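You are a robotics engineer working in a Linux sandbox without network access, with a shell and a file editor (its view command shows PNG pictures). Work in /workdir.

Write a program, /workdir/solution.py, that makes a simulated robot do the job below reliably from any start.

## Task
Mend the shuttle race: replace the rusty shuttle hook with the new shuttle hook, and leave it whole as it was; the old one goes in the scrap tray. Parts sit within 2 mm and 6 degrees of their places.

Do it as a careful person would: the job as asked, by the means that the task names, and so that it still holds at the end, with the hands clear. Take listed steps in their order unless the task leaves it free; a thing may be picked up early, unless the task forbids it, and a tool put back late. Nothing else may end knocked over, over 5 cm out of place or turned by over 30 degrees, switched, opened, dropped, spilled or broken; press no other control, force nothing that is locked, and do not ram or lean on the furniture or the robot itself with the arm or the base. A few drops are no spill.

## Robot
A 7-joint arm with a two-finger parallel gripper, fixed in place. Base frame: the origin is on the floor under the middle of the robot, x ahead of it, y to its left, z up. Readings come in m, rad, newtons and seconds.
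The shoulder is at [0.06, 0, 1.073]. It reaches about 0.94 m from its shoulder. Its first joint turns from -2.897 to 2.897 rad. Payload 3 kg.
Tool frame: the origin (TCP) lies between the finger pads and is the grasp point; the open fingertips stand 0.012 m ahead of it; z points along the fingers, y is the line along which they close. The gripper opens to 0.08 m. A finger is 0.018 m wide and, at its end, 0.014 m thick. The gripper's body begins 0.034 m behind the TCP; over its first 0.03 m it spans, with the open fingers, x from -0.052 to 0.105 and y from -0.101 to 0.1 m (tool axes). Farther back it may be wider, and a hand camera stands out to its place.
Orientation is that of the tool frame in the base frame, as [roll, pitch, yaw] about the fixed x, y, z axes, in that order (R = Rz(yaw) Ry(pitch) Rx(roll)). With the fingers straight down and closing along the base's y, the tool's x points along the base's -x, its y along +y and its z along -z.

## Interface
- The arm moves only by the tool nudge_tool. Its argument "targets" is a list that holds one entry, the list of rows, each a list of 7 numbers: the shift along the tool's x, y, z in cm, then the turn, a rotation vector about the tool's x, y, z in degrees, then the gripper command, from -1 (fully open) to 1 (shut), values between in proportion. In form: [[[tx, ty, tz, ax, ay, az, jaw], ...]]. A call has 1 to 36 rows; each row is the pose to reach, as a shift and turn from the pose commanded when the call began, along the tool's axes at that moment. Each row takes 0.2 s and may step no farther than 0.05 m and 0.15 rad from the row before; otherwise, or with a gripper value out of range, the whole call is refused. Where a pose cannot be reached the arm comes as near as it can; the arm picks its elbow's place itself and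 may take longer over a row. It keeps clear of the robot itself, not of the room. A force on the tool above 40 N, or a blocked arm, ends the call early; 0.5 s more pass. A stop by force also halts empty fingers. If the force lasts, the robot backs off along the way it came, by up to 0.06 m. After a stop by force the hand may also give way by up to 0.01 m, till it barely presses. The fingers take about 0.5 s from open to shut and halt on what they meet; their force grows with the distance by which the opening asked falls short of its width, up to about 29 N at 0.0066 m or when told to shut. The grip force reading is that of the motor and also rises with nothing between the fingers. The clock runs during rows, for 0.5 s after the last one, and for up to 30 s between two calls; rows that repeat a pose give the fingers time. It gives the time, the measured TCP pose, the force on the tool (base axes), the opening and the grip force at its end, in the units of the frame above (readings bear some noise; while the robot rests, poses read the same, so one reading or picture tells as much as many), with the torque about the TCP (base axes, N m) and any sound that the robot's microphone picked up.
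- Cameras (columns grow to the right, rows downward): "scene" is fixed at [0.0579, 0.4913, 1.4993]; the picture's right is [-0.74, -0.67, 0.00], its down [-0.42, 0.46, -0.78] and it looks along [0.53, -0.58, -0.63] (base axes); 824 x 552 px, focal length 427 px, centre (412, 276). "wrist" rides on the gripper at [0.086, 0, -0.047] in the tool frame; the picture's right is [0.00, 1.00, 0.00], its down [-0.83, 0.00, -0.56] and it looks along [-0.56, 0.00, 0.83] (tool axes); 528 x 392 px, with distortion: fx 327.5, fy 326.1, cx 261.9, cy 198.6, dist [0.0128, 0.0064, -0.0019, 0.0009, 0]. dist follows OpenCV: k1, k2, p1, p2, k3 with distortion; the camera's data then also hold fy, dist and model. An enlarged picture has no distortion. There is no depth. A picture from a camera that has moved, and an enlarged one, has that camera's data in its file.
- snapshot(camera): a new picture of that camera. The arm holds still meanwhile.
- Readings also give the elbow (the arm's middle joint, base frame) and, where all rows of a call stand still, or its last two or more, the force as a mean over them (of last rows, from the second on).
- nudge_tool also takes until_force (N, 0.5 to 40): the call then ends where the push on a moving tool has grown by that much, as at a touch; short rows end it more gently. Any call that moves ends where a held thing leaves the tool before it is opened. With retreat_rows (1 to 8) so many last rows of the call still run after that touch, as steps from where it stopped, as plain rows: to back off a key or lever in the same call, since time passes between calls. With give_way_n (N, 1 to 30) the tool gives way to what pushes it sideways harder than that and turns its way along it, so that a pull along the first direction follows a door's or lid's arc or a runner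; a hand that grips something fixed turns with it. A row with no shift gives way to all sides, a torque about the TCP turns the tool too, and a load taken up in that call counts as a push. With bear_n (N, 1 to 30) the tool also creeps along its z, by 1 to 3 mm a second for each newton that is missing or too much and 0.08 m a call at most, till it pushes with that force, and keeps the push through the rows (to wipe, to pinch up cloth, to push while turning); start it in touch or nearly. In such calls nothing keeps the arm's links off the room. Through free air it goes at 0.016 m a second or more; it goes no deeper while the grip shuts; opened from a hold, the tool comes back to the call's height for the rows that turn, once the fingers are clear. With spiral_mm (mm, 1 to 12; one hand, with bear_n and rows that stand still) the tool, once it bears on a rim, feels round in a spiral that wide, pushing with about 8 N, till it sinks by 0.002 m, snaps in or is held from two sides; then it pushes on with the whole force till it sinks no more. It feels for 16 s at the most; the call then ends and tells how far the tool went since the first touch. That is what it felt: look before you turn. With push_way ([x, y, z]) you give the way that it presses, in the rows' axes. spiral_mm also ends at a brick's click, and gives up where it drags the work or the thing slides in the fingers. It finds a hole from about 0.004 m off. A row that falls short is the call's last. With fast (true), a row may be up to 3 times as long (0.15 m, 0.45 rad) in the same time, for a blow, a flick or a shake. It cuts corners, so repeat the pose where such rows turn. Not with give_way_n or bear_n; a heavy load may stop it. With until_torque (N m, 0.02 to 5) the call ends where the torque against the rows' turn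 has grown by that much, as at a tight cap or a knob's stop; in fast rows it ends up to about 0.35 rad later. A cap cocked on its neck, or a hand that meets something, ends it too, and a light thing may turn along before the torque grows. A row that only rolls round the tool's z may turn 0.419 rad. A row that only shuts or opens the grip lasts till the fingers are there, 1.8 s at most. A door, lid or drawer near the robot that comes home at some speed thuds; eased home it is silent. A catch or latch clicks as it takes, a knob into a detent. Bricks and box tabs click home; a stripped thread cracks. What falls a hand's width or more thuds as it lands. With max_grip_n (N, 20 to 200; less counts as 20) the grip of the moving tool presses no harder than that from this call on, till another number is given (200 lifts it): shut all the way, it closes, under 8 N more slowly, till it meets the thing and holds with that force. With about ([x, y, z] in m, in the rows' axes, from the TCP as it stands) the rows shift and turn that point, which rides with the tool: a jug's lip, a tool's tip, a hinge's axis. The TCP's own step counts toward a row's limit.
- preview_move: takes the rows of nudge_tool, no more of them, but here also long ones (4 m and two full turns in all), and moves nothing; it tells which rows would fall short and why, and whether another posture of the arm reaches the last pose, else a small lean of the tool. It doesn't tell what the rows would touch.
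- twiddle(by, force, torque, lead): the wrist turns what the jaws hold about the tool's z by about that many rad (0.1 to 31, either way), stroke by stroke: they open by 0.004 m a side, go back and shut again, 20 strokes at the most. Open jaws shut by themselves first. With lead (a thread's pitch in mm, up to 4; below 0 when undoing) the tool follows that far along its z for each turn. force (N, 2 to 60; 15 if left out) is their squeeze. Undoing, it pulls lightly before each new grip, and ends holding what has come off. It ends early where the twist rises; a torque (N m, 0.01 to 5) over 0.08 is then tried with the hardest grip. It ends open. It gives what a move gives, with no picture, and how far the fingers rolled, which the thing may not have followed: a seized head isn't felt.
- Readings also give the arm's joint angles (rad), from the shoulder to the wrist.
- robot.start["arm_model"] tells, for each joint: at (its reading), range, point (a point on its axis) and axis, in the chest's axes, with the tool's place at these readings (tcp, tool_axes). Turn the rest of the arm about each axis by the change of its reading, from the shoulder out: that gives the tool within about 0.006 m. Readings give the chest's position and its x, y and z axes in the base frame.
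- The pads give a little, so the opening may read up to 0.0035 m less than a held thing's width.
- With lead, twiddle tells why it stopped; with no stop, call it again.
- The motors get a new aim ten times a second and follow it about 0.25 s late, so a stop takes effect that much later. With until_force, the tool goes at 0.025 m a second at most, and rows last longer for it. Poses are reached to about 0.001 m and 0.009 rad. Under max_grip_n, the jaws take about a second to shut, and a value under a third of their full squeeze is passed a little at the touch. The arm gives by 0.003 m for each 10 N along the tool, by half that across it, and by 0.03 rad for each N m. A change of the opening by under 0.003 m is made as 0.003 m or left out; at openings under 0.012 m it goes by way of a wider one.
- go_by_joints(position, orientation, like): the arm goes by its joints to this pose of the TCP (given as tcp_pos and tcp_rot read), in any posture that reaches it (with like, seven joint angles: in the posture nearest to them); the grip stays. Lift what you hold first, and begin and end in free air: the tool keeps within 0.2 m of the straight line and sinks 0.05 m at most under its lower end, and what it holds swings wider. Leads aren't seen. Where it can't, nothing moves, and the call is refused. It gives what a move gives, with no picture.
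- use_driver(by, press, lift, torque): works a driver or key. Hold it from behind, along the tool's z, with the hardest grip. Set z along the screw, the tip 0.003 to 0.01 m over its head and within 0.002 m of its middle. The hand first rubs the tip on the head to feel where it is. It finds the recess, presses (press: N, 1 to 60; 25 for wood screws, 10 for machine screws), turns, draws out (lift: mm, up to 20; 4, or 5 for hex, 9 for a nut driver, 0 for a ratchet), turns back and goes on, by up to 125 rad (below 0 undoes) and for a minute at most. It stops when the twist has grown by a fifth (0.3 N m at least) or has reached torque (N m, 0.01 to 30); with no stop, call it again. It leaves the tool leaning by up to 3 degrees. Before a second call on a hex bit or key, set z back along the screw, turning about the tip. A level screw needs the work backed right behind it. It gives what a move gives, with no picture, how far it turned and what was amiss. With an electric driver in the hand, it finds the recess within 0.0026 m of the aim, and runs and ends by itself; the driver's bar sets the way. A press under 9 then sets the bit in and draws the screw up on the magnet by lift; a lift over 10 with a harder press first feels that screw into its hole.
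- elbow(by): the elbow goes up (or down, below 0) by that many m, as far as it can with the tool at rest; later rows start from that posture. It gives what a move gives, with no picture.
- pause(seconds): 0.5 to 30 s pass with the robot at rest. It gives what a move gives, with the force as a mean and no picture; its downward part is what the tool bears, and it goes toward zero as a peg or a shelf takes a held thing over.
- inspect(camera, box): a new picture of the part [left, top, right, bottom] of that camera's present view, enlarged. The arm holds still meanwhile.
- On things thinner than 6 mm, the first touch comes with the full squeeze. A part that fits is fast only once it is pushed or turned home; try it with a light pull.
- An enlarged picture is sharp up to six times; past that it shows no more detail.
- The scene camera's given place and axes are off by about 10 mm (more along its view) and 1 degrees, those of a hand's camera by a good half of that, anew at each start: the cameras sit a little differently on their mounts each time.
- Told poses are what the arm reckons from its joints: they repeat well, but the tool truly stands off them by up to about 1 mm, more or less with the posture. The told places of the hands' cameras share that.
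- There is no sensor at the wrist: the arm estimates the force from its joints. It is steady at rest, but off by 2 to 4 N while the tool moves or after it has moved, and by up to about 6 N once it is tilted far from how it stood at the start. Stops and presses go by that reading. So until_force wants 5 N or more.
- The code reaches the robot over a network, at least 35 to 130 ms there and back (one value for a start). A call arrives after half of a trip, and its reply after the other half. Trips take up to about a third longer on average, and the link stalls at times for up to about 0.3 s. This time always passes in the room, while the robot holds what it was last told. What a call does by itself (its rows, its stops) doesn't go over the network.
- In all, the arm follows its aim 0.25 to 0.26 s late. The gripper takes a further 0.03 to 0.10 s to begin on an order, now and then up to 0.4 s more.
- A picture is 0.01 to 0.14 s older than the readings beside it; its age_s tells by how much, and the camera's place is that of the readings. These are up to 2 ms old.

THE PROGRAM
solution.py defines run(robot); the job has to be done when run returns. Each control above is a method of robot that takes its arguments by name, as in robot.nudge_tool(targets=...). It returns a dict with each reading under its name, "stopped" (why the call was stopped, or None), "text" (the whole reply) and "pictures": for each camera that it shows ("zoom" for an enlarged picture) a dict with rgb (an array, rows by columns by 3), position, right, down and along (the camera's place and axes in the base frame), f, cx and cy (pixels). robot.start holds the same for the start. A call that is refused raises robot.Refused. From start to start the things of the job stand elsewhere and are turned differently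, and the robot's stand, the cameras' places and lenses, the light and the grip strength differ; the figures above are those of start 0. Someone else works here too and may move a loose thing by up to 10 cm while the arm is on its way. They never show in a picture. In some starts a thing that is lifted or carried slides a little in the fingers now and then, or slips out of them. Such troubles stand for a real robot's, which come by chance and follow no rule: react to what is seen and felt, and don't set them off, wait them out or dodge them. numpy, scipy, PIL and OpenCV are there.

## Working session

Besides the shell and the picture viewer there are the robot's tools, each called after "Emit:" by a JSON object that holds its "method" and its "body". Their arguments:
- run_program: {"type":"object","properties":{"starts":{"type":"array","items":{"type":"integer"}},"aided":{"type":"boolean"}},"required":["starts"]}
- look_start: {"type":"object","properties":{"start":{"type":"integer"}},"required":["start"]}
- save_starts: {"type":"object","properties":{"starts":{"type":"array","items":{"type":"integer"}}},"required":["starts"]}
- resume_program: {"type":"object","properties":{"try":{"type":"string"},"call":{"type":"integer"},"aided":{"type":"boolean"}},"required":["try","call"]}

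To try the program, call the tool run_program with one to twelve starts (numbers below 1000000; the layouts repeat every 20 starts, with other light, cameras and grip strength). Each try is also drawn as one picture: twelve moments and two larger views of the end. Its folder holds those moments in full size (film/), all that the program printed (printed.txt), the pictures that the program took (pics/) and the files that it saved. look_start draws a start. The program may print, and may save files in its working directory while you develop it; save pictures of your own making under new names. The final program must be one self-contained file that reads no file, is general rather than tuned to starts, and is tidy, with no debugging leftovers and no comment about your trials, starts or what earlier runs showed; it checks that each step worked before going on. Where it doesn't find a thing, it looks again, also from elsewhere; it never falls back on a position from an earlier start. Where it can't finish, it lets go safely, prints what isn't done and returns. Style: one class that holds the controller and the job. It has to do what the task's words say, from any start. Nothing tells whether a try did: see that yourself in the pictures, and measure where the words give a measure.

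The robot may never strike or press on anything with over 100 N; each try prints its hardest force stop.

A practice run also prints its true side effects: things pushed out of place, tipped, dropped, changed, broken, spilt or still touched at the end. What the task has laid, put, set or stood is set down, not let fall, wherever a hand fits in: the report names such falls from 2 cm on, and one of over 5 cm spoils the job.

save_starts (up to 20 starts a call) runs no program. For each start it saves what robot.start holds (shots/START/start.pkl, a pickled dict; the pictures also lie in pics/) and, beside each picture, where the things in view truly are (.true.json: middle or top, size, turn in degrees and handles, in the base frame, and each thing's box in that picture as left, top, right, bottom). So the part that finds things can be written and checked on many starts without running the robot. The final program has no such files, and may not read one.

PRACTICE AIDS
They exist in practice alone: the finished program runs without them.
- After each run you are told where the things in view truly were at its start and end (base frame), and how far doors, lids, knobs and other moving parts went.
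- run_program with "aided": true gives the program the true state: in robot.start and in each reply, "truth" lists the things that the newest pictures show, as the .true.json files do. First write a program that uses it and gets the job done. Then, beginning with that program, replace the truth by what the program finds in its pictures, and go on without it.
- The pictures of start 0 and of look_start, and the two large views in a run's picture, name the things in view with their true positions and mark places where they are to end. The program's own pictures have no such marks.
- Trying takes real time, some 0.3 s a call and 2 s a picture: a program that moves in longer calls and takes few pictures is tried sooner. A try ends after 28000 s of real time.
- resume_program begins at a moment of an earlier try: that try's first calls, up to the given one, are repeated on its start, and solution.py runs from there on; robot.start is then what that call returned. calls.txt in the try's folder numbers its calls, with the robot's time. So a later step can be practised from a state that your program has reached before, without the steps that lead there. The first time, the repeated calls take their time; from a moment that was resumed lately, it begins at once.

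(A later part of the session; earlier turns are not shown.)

```bash
cd /workdir && sed -n 1,420p solution.py
```

```text
"""Mend the shuttle race: strip it, scrap the rusty hook, fit the new one and rebuild it.

Lengths are in mm and angles in degrees. A pose is a 4 x 4 matrix. A part's own frame has
its origin on the part's axis, at its underside. An outline is an array of edge points,
each row a position and the direction of the edge there.
"""
from itertools import cycle, product
from types import SimpleNamespace

import cv2
import numpy as np
from numpy.linalg import inv, norm
from scipy.spatial.transform import Rotation


def moved(start, change):
    """A pose shifted by change[:3] and turned about its origin by the vector change[3:]."""
    result = start.copy()
    result[:3, 3] += change[:3]
    result[:3, :3] = cv2.Rodrigues(np.radians(np.array(change[3:], float)))[0] @ start[:3, :3]
    return result


def level(x, y, z, yaw=0.0):
    """An upright pose."""
    return moved(np.eye(4), [x, y, z, 0, 0, yaw])


def yaw_of(pose):
    return np.degrees(np.arctan2(pose[1, 0], pose[0, 0]))


def tilt_of(pose):
    return np.degrees(np.arccos(min(1.0, abs(pose[2, 2]))))


def wrap(angle):
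    return (angle + 180) % 360 - 180


def carried(pose, points):
    """Where points that are given in a pose's own frame lie."""
    return points[..., :3] @ pose[:3, :3].T + pose[:3, 3]


def polar(radius, angle, z):
    return radius * np.cos(np.radians(angle)), radius * np.sin(np.radians(angle)), z


def arc(radius, z, first=0, last=360, at=(0, 0), pitch=1.5):
    """The outline of a level arc, with a point every pitch."""
    count = max(8, int(radius * np.radians(last - first) / pitch))
    t = np.radians(first + (last - first) * (np.arange(count) + 0.5) / count)
    return np.column_stack([at[0] + radius * np.cos(t), at[1] + radius * np.sin(t), z + 0 * t,
                            -np.sin(t), np.cos(t), 0 * t])


def line(a, b, pitch=1.0):
    """The outline of a straight edge, with a point every pitch."""
    span = np.subtract(b, a, dtype=float)
    count = max(2, int(norm(span) / pitch))
    t = (np.arange(count)[:, None] + 0.5) / count
    return np.hstack([a + t * span, np.tile(span / norm(span), (count, 1))])


def mirrored(*pieces):
    """Outline pieces together with their mirror images across x = 0."""
    half = np.vstack(pieces)
    return np.vstack([half, half * [-1, 1, 1, -1, 1, 1]])


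# The shapes of the things. The block is a plate with two lugs, two posts and the cup of the race.
PLATE = mirrored(line((54.7, -40, 23.5), (54.7, 40, 23.5), 4), line((28, 41.7, 23.5), (52, 41.7, 23.5), 4),
                 line((0, -41.7, 23.5), (52, -41.7, 23.5), 4))
BLOCK = np.vstack([PLATE, mirrored(
    line((44.3, -7, 26.6), (44.3, 7, 26.6)), line((33, 7.85, 26.6), (43, 7.85, 26.6)),
    line((33, -7.85, 26.6), (43, -7.85, 26.6)), arc(3.9, 28.3, at=(37, 0), pitch=1), arc(0.9, 55.3, at=(7, 33.4)))])
POSTS = mirrored(line((7, 33.4, 24), (7, 33.4, 57), 3))
CUP = arc(21.7, 41)
RING = np.vstack([arc(28, 10, pitch=3), arc(28.8, 9, pitch=3), arc(17.35, 10)])
BOBBIN = np.vstack([arc(10.2, 12, pitch=1), arc(2.9, 12, pitch=0.7)])
CASE = np.vstack([arc(11.2, 15.1, 112, 428), arc(12.25, 14, 112, 428), mirrored(
    line((3.95, 11.5, 14.7), (2.85, 35, 14.7)), line((0, 37.2, 14.7), (1.5, 37.2, 14.7)),
    line((9, -2, 15.9), (9, 2, 15.9)), line((0, 2.6, 15.9), (8, 2.6, 15.9)), line((0, -2.6, 15.9), (8, -2.6, 15.9)))])
HOOK = np.vstack([arc(20.8, 5, -10, 183), arc(16.55, 5, -10, 171, pitch=3), arc(12.35, 2.8, 142, 348, pitch=1),
                  line(polar(16.55, -12, 5), polar(20.8, -12, 5), 0.5),
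                  line(polar(16.55, 172, 5), polar(20.9, 193, 5), 0.7),
                  line(polar(12.35, -6.4, 2.8), polar(16.5, -11.6, 2.8), 0.7),
                  line(polar(12.35, 134, 2.8), polar(16.5, 139, 2.8), 0.7), arc(1.1, 15)])
TRAY = mirrored(line((42.5, -30, 19), (42.5, 30, 19), 3), line((0, 37.5, 19), (35, 37.5, 19), 3),
                line((0, -37.5, 19), (35, -37.5, 19), 3), line((39.5, -30, 19), (39.5, 30, 19), 3),
                line((0, 34.5, 19), (35, 34.5, 19), 3), line((0, -34.5, 19), (35, -34.5, 19), 3))

# The robot: the camera's nominal pose on the hand, a finger pad's front face, the hand's bulk and the camera mast.
MOUNT = np.eye(4)
MOUNT[:3, :3] = Rotation.from_euler('xyz', [-34.2, 0, 90], degrees=True).as_matrix()
MOUNT[:3, 3] = 85.6, -0.2, -47.3
PAD = np.vstack([line((9.4, -4.4, 0), (9.4, 7.6, 0), 0.5), line((2, -6, 0), (7, -6, 0)),
                 line((2, 9.35, 0), (12, 9.35, 0))])
PAD_FACE = np.array([[0, 0, 1, 9], [1, 0, 0, 0], [0, 1, 0, 0], [0, 0, 0, 1.0]])
FINGERS_DOWN = np.diag([1.0, -1, -1, 1])
SHOULDER = np.array([60, 0, 1073.0])
HAND_BOXES = np.array([[[-22, -101, -60], [22, 101, -34]], [[-32, -102, -110], [32, 102, -55]],
                       [[-52, -17, -110], [-22, 17, -37]], [[22, -16, -100], [105, 16, -34]],
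                       [[-60, -60, -260], [60, 60, -110]]], float)
MAST = np.array([-160, 172.0])
# The way over the mast: bearing, reach and height from the shoulder, lean of the hand, joint angles.
OVER_MAST = ((175, 520, 150, 0, (1.85, -0.4, 1.0, 1.9, 0.35, 1.4, 0.3)),
             (160, 340, 740, 80, (2.8, -0.5, 0, 1.2, 0, 1, 0)),
             (80, 340, 740, 80, (1.4, -0.5, 0, 1.2, 0, 1, 0)),
             (80, 520, 60, 0, (1.4, 0, 0, 2, 0, 1.1, 0)))

BENCH_HEIGHT = 780.0  # A first guess; the survey measures it.
CARRY_HEIGHT = 62.0  # A part's underside clears the posts.
TRAY_FLOOR = 4.0
PLATE_TOP, PLATE_HALF = 24.0, (55.0, 42.5)
TIPPED = 4.0  # A part that tilts by more leans on something.
HOOK_AIM = -0.7  # The hook has more play toward the driver than toward the wall of the race.
# Places from which the mat is looked over: ahead of its middle and to the side, as seen from the shoulder.
VIEWPOINTS = ((-95, 0), (-135, -30), (-135, 30), (-45, 0), (-185, 0), (-10, -60), (-160, 70), (-10, 60), (-160, -70))

# seat: height in the race; rim: height at which the part lands when it misses the seat;
# grip: height of the TCP on the part; width and gape: finger opening on it and before taking it;
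# turns: hand headings, from the part's -y, that meet a flat and miss the horn; foot: its lower edge;
# press: for a snap fit, the finger opening and the height on the part at which it is pushed home.
PARTS = {
    'bobbin case': SimpleNamespace(
        outline=CASE, foot=arc(12.25, 0.5), round=False, seat=38, rim=51, grip=19, width=23.8, gape=40,
        press=(8, 15.9), turns=(12, -12, 36, -36, 168, -168, 144, -144)),
    'bobbin': SimpleNamespace(
        outline=BOBBIN, foot=arc(10.2, 0.5), round=True, seat=38, rim=51, grip=19, width=19.2, gape=36,
        press=None, turns=range(-162, 180, 36)),
    'race ring': SimpleNamespace(
        outline=RING, foot=arc(28.8, 0.3, pitch=3), round=True, seat=34, rim=41, grip=13.5, width=56.8, gape=74,
        press=(38, 10), turns=range(-170, 180, 20)),
    'new hook': SimpleNamespace(
        outline=HOOK, foot=np.vstack([arc(12.35, 0.3, 150, 340), arc(20.8, 0.3, -10, 183)]), round=False, seat=36,
        rim=41, grip=19, width=3.6, gape=18, press=None, turns=range(-180, 180, 10)),
}
PARTS['rusty hook'] = PARTS['new hook']
THINGS = dict(PARTS, block=SimpleNamespace(outline=BLOCK, round=False),
              tray=SimpleNamespace(outline=TRAY, round=False))
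STEPS = [('bobbin case', 'mat'), ('bobbin', 'mat'), ('race ring', 'mat'), ('rusty hook', 'tray'),
         ('new hook', 'race'), ('race ring', 'race'), ('bobbin', 'race'), ('bobbin case', 'race')]


class ShuttleRace:
    """The controller and the job. A step that goes wrong raises RuntimeError and is tried again."""

    def __init__(self, robot):
        self.robot = robot
        self.troubles = (RuntimeError, ValueError, cv2.error, robot.Refused)
        self.lens, self.bias = inv(MOUNT), np.zeros(3)  # From tool to camera axes; from read to pictured tool place.
        self.table, self.mat = BENCH_HEIGHT, None
        self.free, self.tall = None, np.zeros((0, 3))  # A chart of the mat, and points of the tall things round it.
        self.at = {}  # The pose in which each thing was last seen or left.
        self.seated = ['rusty hook', 'race ring', 'bobbin', 'bobbin case']
        self.held, self.grip = None, None  # The part in the hand, and its pose in tool axes.
        self.turn, self.failed_turns = 0, []
        self.jaw, self.snapped = -1.0, False
        self.viewpoints = cycle(VIEWPOINTS)
        self.read(robot.start)

    # Pictures

    @staticmethod
    def view_of(picture, opening=80.0):
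        """A smoothed picture with its lens data, and the tool's pose and opening when it was taken."""
        camera = np.eye(4)
        axes = np.column_stack([picture['right'], picture['down'], picture['along']])
        camera[:3, :3] = Rotation.from_matrix(axes).as_matrix()
        camera[:3, 3] = 1000 * np.asarray(picture['position'])
        return SimpleNamespace(
            image=cv2.GaussianBlur(picture['rgb'].astype('f4'), (0, 0), 0.9), f=picture['f'],
            centre=np.array([picture['cx'], picture['cy']]) - 0.5, tool=camera @ inv(MOUNT), opening=opening)

    def to_camera(self, view, pose):
        return self.lens @ inv(view.tool) @ pose

    @staticmethod
    def pixels(view, to_camera, points):
        seen = carried(to_camera, points)
        return view.centre + view.f * seen[..., :2] / np.maximum(seen[..., 2:], 1.0)

    @staticmethod
    def sample(view, pixels):
        return cv2.remap(view.image, pixels.astype('f4'), None, cv2.INTER_LINEAR,
                         borderMode=cv2.BORDER_REPLICATE)

    @staticmethod
    def inside(view, pixels, margin=3):
        return ((pixels > margin) & (pixels < np.array(view.image.shape[1::-1]) - 1 - margin)).all(-1)

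    @staticmethod
    def finger_boxes(opening):
        """The fingers as boxes in tool axes, each a low and a high corner."""
        half = opening / 2
        right = np.array([[[-9, half, -10], [9, half + 14, 9]], [[-7, half, 9], [7, half + 13, 12]],
                          [[-11, half, -40], [11, half + 26, -8]]])
        left = right.copy()
        left[:, :, 1] = -right[:, ::-1, 1]
        return np.vstack([right, left])

    def unhidden(self, view, pose, points, screens=()):
        """Which points show in the view, with neither a finger nor a screen (a box in tool axes) before them."""
        eye = inv(self.lens)[:3, 3]
        rays = carried(inv(view.tool) @ pose, points) - eye + 1e-6
        free = self.inside(view, self.pixels(view, self.to_camera(view, pose), points))
        for low, high in [*self.finger_boxes(view.opening), *screens]:
            a, b = (low - 0.5 - eye) / rays, (high + 0.5 - eye) / rays
            free &= np.minimum(a, b).max(-1) > np.minimum(np.maximum(a, b).min(-1), 1.0)
        return free

    def edges(self, view, to_camera, outline, reach):
        """The picture's edges next to an outline, within reach mm: places, normals and weights."""
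        at = self.pixels(view, to_camera, outline)
        along = self.pixels(view, to_camera, outline[:, :3] + 0.1 * outline[:, 3:]) - at
        along /= norm(along, axis=1, keepdims=True) + 1e-9
        normal = along[:, ::-1] * [-1, 1]
        span = max(2.0, reach * view.f / carried(to_camera, outline)[:, 2].mean())
        steps = np.arange(-np.ceil(span) - 1.5, np.ceil(span) + 1.6, 0.5)
        across = at[:, None] + normal[:, None] * steps[:, None]
        profile = sum(self.sample(view, across + k * along[:, None]) for k in (-1.5, 0, 1.5)) / 3
        slope = norm(profile[:, 2:] - profile[:, :-2], axis=-1)
        before, here, after, steps = slope[:, :-2], slope[:, 1:-1], slope[:, 2:], steps[2:-2]
        merit = (here >= before) * (here >= after) * here / (here + 10) * np.exp(-(steps / span) ** 2)
        best = np.arange(len(at)), merit.argmax(1)
        bend = np.minimum(before[best] - 2 * here[best] + after[best], -1e-6)
        offset = steps[best[1]] + np.clip(0.25 * (before[best] - after[best]) / bend, -0.5, 0.5)
        weight = (merit[best] > 0) * self.inside(view, at) * here[best] ** 2 / (here[best] ** 2 + 16)
        return at + normal * offset[:, None], normal, weight, span

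    def align(self, sights, spread, reaches, guess=0.0):
        """Fit changes, of about the given spread, that lay outlines on the edges in their pictures.

        sights(change) lists (view, to_camera, outline). Gives the change and each sight's share of matched edge.
        """
        spread = np.array(spread, float)
        change = guess + np.zeros(len(spread))
        for reach in reaches:
            found = [self.edges(*sight, reach) for sight in sights(change)]
            weight = np.concatenate([edge[2] for edge in found])
            width = np.concatenate([np.full(len(edge[2]), max(0.6, edge[3] / 4)) for edge in found])

            def misfit(trial):
                return np.concatenate([((self.pixels(*sight) - edge[0]) * edge[1]).sum(1)
                                       for sight, edge in zip(sights(trial), found)])

            error = misfit(change)
            slope = np.column_stack([(misfit(change + 0.01 * unit) - error) / 0.01 for unit in np.eye(len(change))])
            step = 0 * change
            for _ in range(6):
                trust = weight / (1 + ((error + slope @ step) / width) ** 2) / width ** 2 / 4
                step = np.linalg.solve(slope.T * trust @ slope + np.diag(spread ** -2),
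                                       -slope.T @ (trust * error) - change / spread ** 2)
            change = change + step
        matched = weight * np.exp(-(misfit(change) / 1.2) ** 2)
        ends = np.cumsum([len(edge[2]) for edge in found])[:-1]
        return change, [part.mean() for part in np.split(matched, ends)]

    def flat(self, view, pose, half, cell):
        """The view laid out on the x-y plane of a pose, and where it really shows that plane."""
        axis = np.arange(-half, half + cell / 2, cell)
        points = np.stack([*np.meshgrid(axis, axis), np.zeros((len(axis), len(axis)))], -1)
        pixels = self.pixels(view, self.to_camera(view, pose), points)
        return self.sample(view, pixels), self.inside(view, pixels), points

    def scan(self, view, outline, about, radius, turns=(np.eye(4),), count=3, cell=0.4):
        """The poses in the plane of about, within radius of it and turned so, that fit an outline to the view best."""
        height = np.median(outline[:, 2])
        outline = outline[abs(outline[:, 2] - height) < 4]
        plane = about @ level(0, 0, height)
        eye = inv(self.to_camera(view, plane))[:3, 3]
        cell = max(cell, 0.8 * norm(eye) / view.f, radius / 150)
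        casts = [turn[:2, :2].T - np.outer(turn[2, :2], eye[:2] / eye[2]) for turn in turns]
        size = int(max(norm(outline[:, :2] @ cast, axis=1).max() for cast in casts) / cell) + 2
        image, shown, points = self.flat(view, plane, radius + size * cell, cell)
        gradient = cv2.Sobel(image, -1, 1, 0) + 1j * cv2.Sobel(image, -1, 0, 1)
        field = shown * (gradient ** 2).sum(-1) / ((abs(gradient) ** 2).sum(-1) + 30 ** 2)
        field = cv2.GaussianBlur(np.dstack([field.real, field.imag]).astype('f4'), (0, 0), 0.7)
        best, which = -1.0, 0
        for index, cast in enumerate(casts):
            column, row = np.rint(outline[:, :2] @ cast / cell).astype(int).T + size
            double = 2 * np.arctan2(*(outline[:, 3:5] @ cast).T[::-1])
            template = np.zeros((2 * size + 1, 2 * size + 1, 2), 'f4')
            np.add.at(template, (row, column), -np.column_stack([np.cos(double), np.sin(double)]) / len(row))
            score = cv2.matchTemplate(field, template, cv2.TM_CCORR)
            best, which = np.maximum(best, score), np.where(score > best, index, which)
        points = points[size:-size, size:-size]
        poses = []
        for _ in range(count):
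            peak = np.unravel_index(best.argmax(), best.shape)
            poses.append(plane @ level(*points[peak]) @ turns[which[peak]] @ level(0, 0, -height))
            best[norm(points - points[peak], axis=-1) < max(2.0, radius / 20)] = -1
        return poses

    def refine(self, view, outline, pose, spread, reaches=(1.5, 0.8, 0.5, 0.3, 0.3), screens=(), axes=np.eye(4)):
        """A pose fitted to one view, and its share of matched edge. The spread counts along axes."""
        shown = self.unhidden(view, pose, outline, screens)
        if shown.mean() < 0.2:
            return pose, 0.0
        start, to_camera = inv(axes) @ pose, self.to_camera(view, axes)
        change, (match,) = self.align(lambda d: [(view, to_camera @ moved(start, d), outline[shown])], spread, reaches)
        return axes @ moved(start, change), match

    @staticmethod
    def best_fit(fit, starts, steps=((0.9, 0, 0, 0, 0, 0), (0, 0.9, 0, 0, 0, 0)), rounds=1):
        """The best result of fit(start), over the starts and over steps to either side from the best of them."""
        best = max(map(fit, starts), key=lambda result: result[1])
        for _ in range(rounds):
            nearby = [fit(best[0] @ moved(np.eye(4), sign * np.array(step))) for step in steps for sign in (1, -1)]
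            best = max([best, *nearby], key=lambda result: result[1])
        return best

    @staticmethod
    def pad_outline(opening):
        return mirrored(PAD + [opening / 2, 0, 0, 0, 0, 0])

    def tall_things(self, views, table):
        """Points of whatever stands more than 30 mm over the table, by stereo between the views."""
        first = views[0]
        rows, columns = np.indices(first.image.shape[:2])
        to_base = inv(self.to_camera(first, np.eye(4)))
        pixels = np.dstack([columns, rows])
        rays = np.dstack([(pixels - first.centre) / first.f, np.ones(rows.shape)]) @ to_base[:3, :3].T
        eye = to_base[:3, 3]
        details = [SimpleNamespace(image=view.image - cv2.GaussianBlur(view.image, (0, 0), 4)) for view in views]
        heights = np.array([-1e5, -1000, 0, 300, 500, 600, 660, 700, *(table + np.arange(-50, 200, 6.0))])
        costs = []
        for z in heights:
            points = eye + rays * ((z - eye[2]) / np.minimum(rays[..., 2:], -0.05))
            cost = 0
            for view, detail in zip(views[1:], details[1:]):
                there = self.pixels(view, self.to_camera(view, np.eye(4)), points)
                gap = abs(self.sample(detail, there) - details[0].image).mean(-1)
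                cost = cost + cv2.blur(np.where(self.inside(view, there), gap, 4).astype('f4'), (7, 7))
            costs.append(cost / (len(views) - 1))
        costs = np.array(costs)
        z, best, low = heights[costs.argmin(0)], costs.min(0), costs[heights < table + 20].min(0)
        sure = (z > table + 30) & (low > 2.2 * best + 1)
        sure &= abs(z - cv2.medianBlur(z.astype('f4'), 5)) < 7
        sure = cv2.morphologyEx(sure.astype('u1'), cv2.MORPH_OPEN, np.ones((3, 3), 'u1')) > 0
        points = (eye + rays * ((z - eye[2]) / np.minimum(rays[..., 2], -0.05))[..., None])[sure]
        cells, counts = np.unique(np.rint(points / 6), axis=0, return_counts=True)
        return 6 * cells[counts >= 4]

    @staticmethod
    def is_green(colours):
        hue, saturation, value = np.moveaxis(cv2.cvtColor(colours / np.float32(255), cv2.COLOR_RGB2HSV), -1, 0)
        return (hue > 104) & (hue < 184) & (saturation > 0.2) & (value < 0.6)

    # Arm

    def read(self, reply):
        """Take in the readings of a reply, and whether a snap fit was heard to take or to part."""
        self.tool = np.eye(4)
        self.tool[:3, :3] = Rotation.from_euler('xyz', reply['tcp_rot']).as_matrix()
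        self.tool[:3, 3] = 1000 * np.asarray(reply['tcp_pos']) + self.bias
        self.opening = 1000 * reply['gripper_width']
        self.force, self.elbow = np.asarray(reply['force']), 1000 * np.asarray(reply['elbow'])
        heard = str(reply.get('heard'))
        if 'snap' in heard or 'pop' in heard:
            self.snapped = heard.rfind('snap') > heard.rfind('pop')

    def nudge(self, changes, **limits):
        """Run rows, each a pose in the tool's present axes. Tells whether they ran to their end."""
        rows = [[*(change[:3, 3] / 10).tolist(),
                 *Rotation.from_matrix(change[:3, :3]).as_rotvec(degrees=True).tolist(), self.jaw]
                for change in changes]
        reply = self.robot.nudge_tool(targets=[rows], **limits)
        self.read(reply)
        if self.held and self.opening < PARTS[self.held].width / 2:
            name, self.held = self.held, None
            self.at[name] = self.tool @ self.grip
            raise RuntimeError(f'the {name} slipped out of the fingers')
        return not reply['stopped']

    def fingers(self, opening, **limits):
        """Open or shut the fingers to an opening."""
        self.jaw = 1 - opening / 40
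        if abs(self.opening - opening) > 2:
            self.nudge([np.eye(4)] * 2, **limits)

    @staticmethod
    def bearing(pose):
        return np.degrees(np.arctan2(pose[1, 3] - SHOULDER[1], pose[0, 3] - SHOULDER[0]))

    def stance(self, pose):
        """A tool pose as place, heading and lean; the heading is counted within the last joint's range."""
        lean = np.array([pose[1, 2], -pose[0, 2]])
        lean *= tilt_of(pose) / (norm(lean) + 1e-12)
        heading, bearing = yaw_of(moved(pose, [0, 0, 0, *-lean, 0])), self.bearing(pose)
        return np.array([*pose[:3, 3], bearing + 45 + (heading - bearing - 45) % 360, *lean])

    @staticmethod
    def pose_of(stance):
        return moved(level(*stance[:4]) @ FINGERS_DOWN, [0, 0, 0, *stance[4:], 0])

    def path(self, start, goal, step):
        a, b = self.stance(start), self.stance(goal)
        count = int(max(norm((b - a)[:3]) / step, norm((b - a)[3:]) / 6)) + 1
        return [self.pose_of(a + (b - a) * (k + 1) / count) for k in range(count)]

    def move(self, goal, step=25.0, feel=False):
        """A straight move; with feel it ends at the first touch. Tells whether it went all the way."""
        path = self.path(self.tool, goal, step)
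        limits = {'until_force': 6.0} if feel else {}
        return all(self.nudge([inv(self.tool) @ pose for pose in path[k:k + 24]], **limits)
                   for k in range(0, len(path), 24))

    def rise(self, height, step, **limits):
        """Go straight up, or down, from the pose last commanded."""
        count = int(abs(height) / step) + 1
        return self.nudge([level(*self.tool[2, :3] * height * (k + 1) / count) for k in range(count)], **limits)

    def lower(self, depth, step=1.5):
        """Go straight down till something is touched. Tells whether the whole depth was free."""
        return self.rise(-depth, step, until_force=6.0)

    @staticmethod
```

```bash
cd /workdir && sed -n 420,860p solution.py
```

```text
    @staticmethod
    def at_height(pose, z):
        return level(0, 0, z - pose[2, 3]) @ pose

    def depth(self, pose):
        """How far below its TCP the hand, at a pose, reaches with what it holds."""
        boxes = np.vstack([HAND_BOXES, self.finger_boxes(self.opening), *([box] for box in self.screens())])
        return (boxes * -pose[2, :3]).max(1).sum(1).max()

    def over(self, pose):
        """The pose above a grasp from which it is looked at."""
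        return self.at_height(pose, max(pose[2, 3] + 45, self.table + CARRY_HEIGHT + 11 + self.depth(pose)))

    def travel(self, goal):
        """Rise, cross and come down to a goal; the hand turns over the mat's middle where that leaves more room."""
        clear = self.table + CARRY_HEIGHT + max(self.depth(self.tool), self.depth(goal))
        start, end = self.stance(self.tool), self.stance(goal)
        if norm((end - start)[:2]) < 4 and norm((end - start)[3:]) < 8:
            routes = [[end]]
        else:
            low = max(clear, min(start[2], end[2]))
            leave, arrive = start.copy(), end.copy()
            leave[2], arrive[2] = max(start[2], low), max(end[2], low)
            routes = [[leave, arrive, end]]
            for share in (0.3, 0.6, 1.0):
                for near in (leave, arrive):
                    hub = near[:2] + share * (self.mat[:2, 3] - near[:2])
                    routes.append([leave, [*hub, *leave[2:]], [*hub, *arrive[2:]], arrive, end])
        plans = []
        for route in routes:
            stops = [self.tool] + [self.pose_of(np.array(stance)) for stance in route]
            legs = [(b, min(self.clearance(pose, self.tall, self.opening) for pose in self.path(a, b, 15)))
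                    for a, b in zip(stops, stops[1:]) if not np.allclose(a, b, atol=1e-3)]
            plans.append((sum(max(0, 15 - room) ** 2 + 4 for _, room in legs), legs))
        for stop, room in min(plans, key=lambda plan: plan[0])[1]:
            if not self.move(stop, 20 if self.held else 30, feel=room < 12):
                raise RuntimeError('the hand met something on its way')
        if norm((goal - self.tool)[:3, 3]) > 20:
            raise RuntimeError('the arm fell short of its goal')

    def behind_mast(self):
        """Whether the camera mast stands between the forearm and the front of the robot."""
        forearm, mast = self.tool[:2, 3] - self.elbow[:2], MAST - self.elbow[:2]
        return self.tool[0, 3] < SHOULDER[0] and np.linalg.det([forearm, mast]) < 80 * norm(forearm)

    def pass_mast(self):
        """Bring the arm from behind the robot's camera mast to its front: away from it, over its top and down."""
        for bearing, reach, height, lean, joints in OVER_MAST:
            hand = moved(level(reach, 0, height, 180) @ FINGERS_DOWN, [0, 0, 0, 0, -lean, 0])
            pose = level(*SHOULDER, bearing) @ hand
            try:
                self.read(self.robot.go_by_joints(
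                    position=(pose[:3, 3] / 1000).tolist(), like=list(joints),
                    orientation=Rotation.from_matrix(pose[:3, :3]).as_euler('xyz').tolist()))
            except self.robot.Refused:
                continue
        if self.behind_mast() or tilt_of(self.tool) > 5:
            raise RuntimeError('the arm did not get past the mast')

    def look(self, pose=None, half=50.0):
        """A picture from the hand, enlarged to half mm round a pose. It also tells the readings' bias."""
        size = np.array([528, 392])
        box = np.array([0, 0, *size])
        if pose is not None:
            lens = self.robot.start['pictures']['wrist']
            x, y, z = self.to_camera(self, pose)[:3, 3]
            z = max(z, 30.0)
            extent = np.minimum(size * half * lens['f'] / z / size[1], size / 2)
            centre = np.clip([lens['cx'] + lens['f'] * x / z, lens['cy'] + lens['f'] * y / z], extent, size - extent)
            box = np.rint([*centre - extent, *centre + extent])
        reply = self.robot.inspect(camera='wrist', box=[int(side) for side in box])
        view = self.view_of(reply['pictures']['zoom'], self.opening)
        self.bias += 0.2 * (view.tool - self.tool)[:3, 3]
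        self.tool = view.tool
        return view

    # Room and reach

    def reach_margin(self, pose):
        """How far a tool pose lies within the reach of the arm and the range of its last joint."""
        wrist = pose[:3, 3] - 210.4 * pose[:3, 2] - SHOULDER
        along = wrist @ pose[:3, 2]
        stretch = np.hypot(along, norm(wrist - along * pose[:3, 2]) - 88)
        heading = self.stance(pose)[3] - self.bearing(pose)
        return min(719.4 - stretch, heading - 66, 384 - tilt_of(pose) * 0.7 - heading)

    def clearance(self, pose, points, *openings, cap=15.0):
        """The least distance from the hand, at a pose and its openings, to the points; below 0 where they meet."""
        points = carried(inv(pose), points)
        points = points[(abs(points[:, :2]) < 105 + cap).all(1) & (points[:, 2] < 12 + cap)]
        if not len(points):
            return cap
        boxes = np.vstack([HAND_BOXES, *map(self.finger_boxes, openings)])
        outside = np.maximum(boxes[:, None, 0] - points, points - boxes[:, None, 1])
        return min(cap, (norm(np.maximum(outside, 0), axis=-1) + np.minimum(outside.max(-1), 0)).min())

    def obstacles(self, name, on_race=False):
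        """Points on all that stands about, but for the named part and, for work on the race, what is seated."""
        plate = np.array([(x, y, PLATE_TOP) for x in np.linspace(-55, 55, 12) for y in np.linspace(-42.5, 42.5, 10)])
        points = [self.tall] + [carried(self.at['block'], piece) for piece in (plate, PLATE, POSTS, BLOCK[::3])]
        if not on_race:
            points.append(carried(self.at['block'], arc(25.5, 41, pitch=5)))
        for other, pose in self.at.items():
            if other not in (name, 'block') and not (on_race and other in self.seated):
                points.append(carried(pose, THINGS[other].outline[::2]))
        return np.vstack(points)

    def seat(self, name):
        return self.at['block'] @ level(0, 0, PARTS[name].seat)

    def fitness(self, pose, name, points):
        """How well the hand fits at a pose: 0 with room all round, below -10 where it touches or can't reach."""
        return (self.clearance(pose, points, PARTS[name].width, PARTS[name].gape, cap=10) - 10
                + 5 * min(self.reach_margin(pose) - 3, self.reach_margin(self.over(pose)) - 1, 0))

    def fits_race(self, name, grip):
        """Whether a part that is held so can be set into the race, and let go of there."""
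        tool, part = self.seat(name) @ inv(grip), PARTS[name]
        return (tilt_of(tool) < 5 and self.fitness(tool, name, self.obstacles(name, True)) > -20
                and self.clearance(tool, carried(self.at['block'], POSTS), part.width, part.gape) > 1.5)

    @staticmethod
    def grip_on(part, heading, lean):
        """The tool's pose on a part, with the fingers leaning about their closing line and ending above its foot."""
        return level(0, 0, part.grip + abs(lean) / 14, heading) @ moved(FINGERS_DOWN, [0, 0, 0, 0, -lean, 0])

    def plan_grasp(self, name, place):
        """The tool pose that best takes a part and, if it is bound for the race, also sets it in."""
        part, pose = PARTS[name], self.at[name]
        here, there = self.obstacles(name, self.above_race(name)), self.obstacles(name, True)
        turns = {*part.turns, *(range(-180, 180, 6) if part.round else ())}
        options = []
        for turn, lean in product(sorted(turns), range(-45, 46, 15) if tilt_of(pose) > TIPPED else [0]):
            grip = self.grip_on(part, turn - 90, lean)
            tool = pose @ grip
            fit = self.fitness(tool, name, here)
            merit = fit + 2 * min(fit + 9, 0) - abs(self.stance(tool)[3] - self.stance(self.tool)[3]) / 150
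            merit -= 0 if turn in part.turns else 8
            merit -= sum(2 for failed in self.failed_turns if abs(wrap(turn - failed)) < 15)
            if tilt_of(pose) > TIPPED:
                merit -= tilt_of(tool) / 8 + abs(lean) / 12 + 5 * max(self.table + self.depth(tool) - tool[2, 3], 0)
            elif place == 'race' or name in self.seated:
                merit += max(self.fitness(self.seat(name) @ grip, name, there), -12) / 1.5 - abs(turn) / 50
                merit -= 0 if self.fits_race(name, inv(grip)) else 5
            options.append((merit, turn, tool))
        if max(self.reach_margin(option[2]) for option in options) < 2:
            return self.plan_stretch(name, here)
        _, self.turn, tool = max(options, key=lambda option: option[0])
        return tool

    def plan_stretch(self, name, points):
        """A grasp with the fingers leaning outward, for a part beyond the upright hand's reach."""
        part, pose = PARTS[name], self.at[name]
        points = points[norm(points[:, :2] - pose[:2, 3], axis=1) < 190]
        bearing, options = self.bearing(pose), []
        for lean, side, short in product(range(6, 53, 2), range(-40, 11, 2), (0, 3)):
            tool = level(*pose[:3, 3], bearing + side) @ level(-short, 0, -0.5) @ self.grip_on(part, 0, lean)
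            if self.reach_margin(tool) > 2:
                room = self.clearance(tool, points, part.gape, cap=6)
                options.append((room - lean / 8 - short / 3 - abs(side) / 20, tool))
        if not options:
            raise RuntimeError(f'the {name} lies out of reach')
        return max(options, key=lambda option: option[0])[1]

    def block_may_go(self, pose):
        """Whether the block can be shifted to a pose: the race is open, and the place is free and within reach."""
        points = np.vstack([self.tall] + [carried(self.at[name], THINGS[name].outline)
                                          for name in self.at if name not in ('block', *self.seated)])
        gap = (abs(carried(inv(pose), points)[:, :2]) - PLATE_HALF).max(1).min()
        tool = level(*pose[:2, 3], self.table + PARTS['race ring'].rim, self.bearing(pose) + 180) @ FINGERS_DOWN
        return 'race ring' not in self.seated and gap > 3 and self.reach_margin(tool) > 3

    def plan_way_out(self, name, grasp):
        """Where to shift the block if it hems in the grasp of a part on the mat, else None."""
        def room(pose):
            return self.clearance(grasp, carried(pose, BLOCK), PARTS[name].gape, cap=8)

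        block = self.at['block']
        if room(block) > 1 or self.place_of(name) != 'mat':
            return None
        poses = [level(*polar(shift, angle, 0)) @ block for shift in (8, 16, 24) for angle in range(0, 360, 20)]
        return max((pose for pose in poses if room(pose) > 3 and self.block_may_go(pose)),
                   key=lambda pose: room(pose) - norm(pose - block) / 4, default=None)

    def plan_parking(self, name, free):
        """A pose on free mat for the held part, near the race and turned much as it will be set in."""
        part, points = PARTS[name], self.obstacles(name)
        middle = len(free) // 2

        def cells(places):
            column, row = np.clip(np.rint(carried(inv(self.mat), places)[..., :2] / 2).astype(int) + middle,
                                  0, 2 * middle).T
            return row.T, column.T

        for other, pose in self.at.items():
            if other != name:
                shape = np.column_stack(cells(carried(pose, THINGS[other].outline))[::-1])
                cv2.fillConvexPoly(free, cv2.convexHull(shape.astype('i4')), 0)
        room = 2 * cv2.distanceTransform(free, cv2.DIST_L2, 5)
        rows, columns = np.nonzero(room[::4, ::4] > 14)
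        spots = carried(self.mat, np.column_stack([8 * columns - 2 * middle, 8 * rows - 2 * middle, 0 * rows]))
        spots[:, 2] = self.table
        cost = norm(spots[:, :2] - self.at['block'][:2, 3], axis=1) / 40
        cost += np.maximum(norm(spots - SHOULDER, axis=1) - 830, 0) / 2
        if 'new hook' not in (name, *self.seated):
            cost += np.maximum(120 - norm(spots - self.at['new hook'][:3, 3], axis=1), 0) / 15
        options = []
        for turn in range(-180, 180, 15):
            turned = level(0, 0, 0, yaw_of(self.at['block']) + turn)
            margin = room[cells(spots[:, None] + carried(turned, part.outline[::3]))].min(1)
            merit = np.minimum(margin, 16) - 16 - cost - abs(turn) / 25
            options += [(merit[k], level(*spots[k]) @ turned) for k in np.nonzero(margin > 5)[0]]
        best, choice = -np.inf, None
        for merit, pose in sorted(options, key=lambda option: -option[0]):
            if merit <= best:
                break
            fit = self.fitness(pose @ inv(self.grip), name, points)
            if fit > -9 and merit + fit > best:
                best, choice = merit + fit, pose
        if choice is None:
            raise RuntimeError(f'there is no room on the mat for the {name}')
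        return choice

    # Finding things

    def colour_fits(self, view, name, pose):
        """Whether a thing at this pose has its colour: a blue ring, a red tray, a brown or a bright hook."""
        patch = {'race ring': arc(23, 10), 'tray': TRAY, 'new hook': arc(8, 2.8), 'rusty hook': arc(8, 2.8)}.get(name)
        if patch is None:
            return True
        pixels = self.pixels(view, self.to_camera(view, pose), patch[self.unhidden(view, pose, patch)])
        if not len(pixels):
            return True
        red, green, blue = np.median(self.sample(view, pixels[None])[0], axis=0) + 5
        rusty = red > 1.25 * green
        return {'race ring': blue > 1.25 * red, 'tray': red > 1.4 * green, 'new hook': not rusty}.get(name, rusty)

    def with_foot(self, view, name, pose):
        """A part's outline together with the stretch of its lower edge that faces the camera."""
        foot = PARTS[name].foot
        eye = (inv(self.to_camera(view, pose))[:3, 3] - foot[:, :3])[:, :2]
        facing = (eye * foot[:, :2]).sum(1) > 0.4 * norm(eye, axis=1) * norm(foot[:, :2], axis=1)
        return np.vstack([PARTS[name].outline, foot[facing]])

    def block_outline(self, view, pose):
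        """The block's edges but for those behind the race; with the bare race's lip, or with a ring that is fast."""
        sight = inv(self.to_camera(view, pose))[:3, 3] - BLOCK[:, :3]
        passing = BLOCK[:, :2] + sight[:, :2] * np.maximum(42 - BLOCK[:, 2:3], 0) / sight[:, 2:]
        pieces = [BLOCK[norm(passing, axis=1) > 29]]
        if 'race ring' not in self.seated:
            pieces.append(CUP)
        elif self.held or 'bobbin' in self.seated:
            pieces.append(RING + [0, 0, PARTS['race ring'].seat, 0, 0, 0])
        return np.vstack(pieces)

    def fit_thing(self, view, name, start, reaches, tipped=False):
        """A thing's pose fitted from a start, and its share of matched edge; only a tipped one may rise or lean."""
        outline = THINGS[name].outline
        if name == 'block':
            outline = self.block_outline(view, start)
        elif name in PARTS and (tipped or start[2, 3] < self.table + PLATE_TOP + 2):
            outline = self.with_foot(view, name, start)
        spread = [3, 3, *((5, 6, 6) if tipped else (0.2, 0.05, 0.05)), 0.01 if THINGS[name].round else 5]
        pose, match = self.refine(view, outline, start, spread, reaches, self.screens())
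        return pose, match * self.colour_fits(view, name, pose)

    def spot(self, view, name, about, radius, swing=180):
        """The best pose of a thing in the plane of about, within radius and swing of it; and its match."""
        thing = THINGS[name]
        step = 170 / norm(thing.outline[:, :2], axis=1).max() * (0.5 if radius < 40 else 1)
        count = 0 if thing.round else int(swing / step)
        turns = [level(0, 0, 0, step * k) for k in range(-count, count + 1)]
        reaches = (1.5, 0.8, 0.5, 0.3, 0.3) if radius < 40 else (3, 2, 1, 0.5)
        return self.best_fit(lambda start: self.fit_thing(view, name, start, reaches, tilt_of(about) > TIPPED),
                             [about, *self.scan(view, thing.outline, about, radius, turns)])

    def spot_tipped(self, view, name, radius):
        """The best pose of a part that leans on something, within radius of its last place; and its match."""
        part, marked = PARTS[name], view
        if name == 'race ring':
            blue = np.clip(view.image[..., 2:] - 1.15 * view.image[..., :2].max(-1, keepdims=True), 0, 12)
            marked = SimpleNamespace(**dict(vars(view), image=np.repeat(2 * blue, 3, -1)))
        yaws = [yaw_of(self.at[name])] if part.round else range(0, 360, 10)
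        tilts = range(-60, 61, 10) if name == 'race ring' else range(-30, 31, 15)
        turns = [moved(level(0, 0, 0, yaw), [0, 0, 0, *tip, 0])
                 for tip in product(tilts, tilts) if norm(tip) < 1.15 * max(tilts) for yaw in yaws]
        starts = [pose for height in (4, 16, 28, 40) for pose in self.scan(
            marked, part.outline, level(*self.at[name][:2, 3], self.table + height), radius, turns, cell=0.7)]

        def best(starts):
            return self.best_fit(lambda start: self.fit_thing(view, name, start, (3, 2, 1.5, 1, 0.6, 0.4), True),
                                 starts, np.diag([4, 4, 9, 10, 10, 0])[:5], rounds=3)

        first = best(starts)
        return max(first, best([self.look_alike(view, first[0], np.median(part.outline[:, 2]))]),
                   key=lambda fit: fit[1])

    def look_alike(self, view, pose, height):
        """The pose, tipped the other way from the line of sight, in which a flat face at a height looks the same."""
        face = pose @ level(0, 0, height)
        sight = inv(self.to_camera(view, face))[:3, 3]
        flip = np.eye(4)
        flip[:3, :3] = (np.eye(3) - 2 * np.outer(sight, sight) / (sight @ sight)) * [1, 1, -1]
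        return face @ flip @ level(0, 0, -height)

    def screens(self):
        """The box, in tool axes, that the held part hides."""
        if not self.held:
            return []
        part = PARTS[self.held]
        points = carried(self.grip, np.vstack([part.outline, part.foot]))
        return [(points.min(0), points.max(0))]

    def set_block(self, pose):
        """Note a new pose of the block; the seated parts go with it."""
        for name in self.seated:
            self.at[name] = pose @ inv(self.at['block']) @ self.at[name]
        self.at['block'] = pose

    def upright(self, pose, height):
        return level(*pose[:2, 3], self.table + height, yaw_of(pose))

    def measure_block(self, view):
        pose, match = self.spot(view, 'block', self.upright(self.at['block'], 0), 20, 15)
        if match < 0.45:
            raise RuntimeError('the race block is not where it was')
        self.set_block(pose)

    def above_race(self, name):
        offset = (inv(self.at['block']) @ self.at[name])[:3, 3]
        return norm(offset[:2]) < 15 and offset[2] > PLATE_TOP and tilt_of(self.at[name]) < TIPPED

    def lies_clear(self, name):
        """Whether no other loose part lies on a part, under it or against it."""
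        edges = {other: carried(self.at[other], PARTS[other].outline)[:, :2] for other in PARTS}
        return all(norm(edges[name][:, None] - edges[other], axis=-1).min() > 3
                   for other in PARTS if other not in (name, *self.seated))

    def place_of(self, name):
        """Where a part was last seen to rest: 'race', 'tray' or 'mat', else None."""
        pose = self.at[name]
        offset = inv(self.at['block'] @ level(0, 0, PARTS[name].seat)) @ pose
        square = PARTS[name].round or abs(yaw_of(offset)) < 3.5
        if norm(offset[:2, 3]) < 1.5 and abs(offset[2, 3]) < 1.9 and tilt_of(offset) < 2.5 and square:
            return 'race'
        if (abs((inv(self.at['tray']) @ pose)[:3, 3]) < (32, 27, 12)).all():
            return 'tray'
        flat = abs(pose[2, 3] - self.table) < 2.5 and tilt_of(pose) < TIPPED
        return 'mat' if flat and self.lies_clear(name) else None

    def measure(self, name):
        """Look at a part from where the hand is and bring its pose up to date."""
        on_race = self.above_race(name)
        view = self.look(self.at['block'] @ level(0, 0, 38) if on_race else self.at[name], 42 if on_race else 45)
        if on_race:
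            self.measure_block(view)
        pose, match = self.spot(view, name, self.at[name], 20)
        if match < 0.62 or tilt_of(pose) > TIPPED:
            tipped, fit = self.spot_tipped(view, name, 20)
            if fit > max(match + 0.05, 0.65):
                pose, match = tipped, fit
        if match < (0.65 if tilt_of(pose) > TIPPED else 0.5):
            raise RuntimeError(f'the {name} is not where it was')
        self.at[name] = pose

    def measure_hold(self, view, lifted=True):
        """Bring the held part's pose in the hand up to date, as it may slide or tip. Tells whether it was made out."""
        part = PARTS[self.held]
        outline = self.with_foot(view, self.held, view.tool @ self.grip) if lifted else part.outline
        turn = 0.01 if part.round else 2

        def fit(slide, tip, spread):
            start = view.tool @ moved(np.eye(4), [0, 0, slide, 0, tip, 0]) @ self.grip
            pose, match = self.refine(view, outline, start, spread, axes=view.tool)
            return pose, match - 0.01 * abs(slide) - 0.003 * abs(tip)

        pose, match = max((fit(slide, 0, [0.3, 0.4, 0.6, 0.03, 0.7 if lifted else 0.1, turn])
                           for slide in (0, -1, 1, -2, 2)), key=lambda result: result[1])
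        if lifted and match < 0.55:
            pose, match = max([(pose, match + 0.05)] + [
                fit(slide, tip, [0.7, 0.5, 1.5, 0.3, 4, 2 * turn])
                for slide in (-2, 0, 2, 4, 6) for tip in (-12, -5, 0, 5, 12)], key=lambda result: result[1])
        if match > 0.35:
            self.grip = inv(view.tool) @ pose
        return match > 0.35

    # Getting to know the bench

    def mat_in(self, picture):
        """The middle of the green mat in a picture from any camera, or None."""
        axis = np.arange(-1000, 1000, 4.0)
        grid = np.stack([*np.meshgrid(axis, axis), np.full((len(axis), len(axis)), self.table)], -1)
        view = self.view_of(picture)
        to_camera = inv(view.tool @ MOUNT)
        pixels = self.pixels(view, to_camera, grid)
        green = self.is_green(self.sample(view, pixels)) & self.inside(view, pixels)
        green &= norm(grid - SHOULDER, axis=-1) > 350
        green = cv2.morphologyEx(green.astype('u1'), cv2.MORPH_OPEN, np.ones((4, 4), 'u1'))
        count, labels, stats, _ = cv2.connectedComponentsWithStats(green)
        if count < 2 or stats[1:, 4].max() * 16 < 15000:
            return None
        return cv2.minAreaRect(grid[labels == 1 + stats[1:, 4].argmax()][:, :2].astype('f4'))[0]

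    def overlook(self, middle, ahead, aside=0.0):
        """A tool pose high on the near side of a point, with the camera looking outward over it."""
        above = level(*middle, self.table + 312, self.bearing(level(*middle, 0)))
        ahead = min(ahead, 730 - norm(np.subtract(middle, SHOULDER[:2])))
        return above @ level(ahead, aside, 0, 180) @ FINGERS_DOWN

    def find_mat(self):
        """Find the mat in the scene picture, or else by sweeping the hand's camera round."""
        if not self.move(self.at_height(self.tool, max(self.tool[2, 3], self.table + 312))):
            raise RuntimeError('the hand met something on its way')
        middle, bearing = self.mat_in(self.robot.start['pictures']['scene']), self.bearing(self.tool)
        for turn in (0, 35, 70, 105, -35, -70):
            if middle is None:
                self.move(self.overlook(SHOULDER[:2] + polar(650, bearing + turn, 0)[:2], -200))
                middle = (self.mat_in(self.robot.snapshot(camera='scene')['pictures']['scene'])
                          or self.mat_in(self.robot.inspect(camera='wrist', box=[0, 0, 528, 392])['pictures']['zoom']))
        if middle is None:
            raise RuntimeError('the mat was not found')
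        self.mat = level(*middle, self.table)

    def overview(self):
        """A wide view of the mat, each time from another place."""
        self.travel(self.overlook(self.mat[:2, 3], *next(self.viewpoints)))
        return self.look()

    def side_view(self, pose, side):
        """A near view round a pose, with the camera to one side of it; 180 is the side of the shoulder."""
        bearing, reach = self.bearing(pose), min(norm(pose[:2, 3] - SHOULDER[:2]), 780)
        self.travel(level(*SHOULDER[:2], self.table + 120, bearing) @ level(reach, 0, 0, side) @ FINGERS_DOWN)
        return self.look(self.upright(pose, 20), 80)

    def find_fingers(self):
        """Place the camera on the hand by the look of the finger pads; gives the view that was used."""
        self.fingers(13)
        view = self.look(self.tool @ level(9, 0, 3), 26)
        outline, options = self.pad_outline(view.opening), []
        strips = [mirrored(line((view.opening / 2 + y, 5, 0), (view.opening / 2 + y, 8, 0))) for y in (6, 11.5)]
        for depth in range(-15, 16, 5):
```

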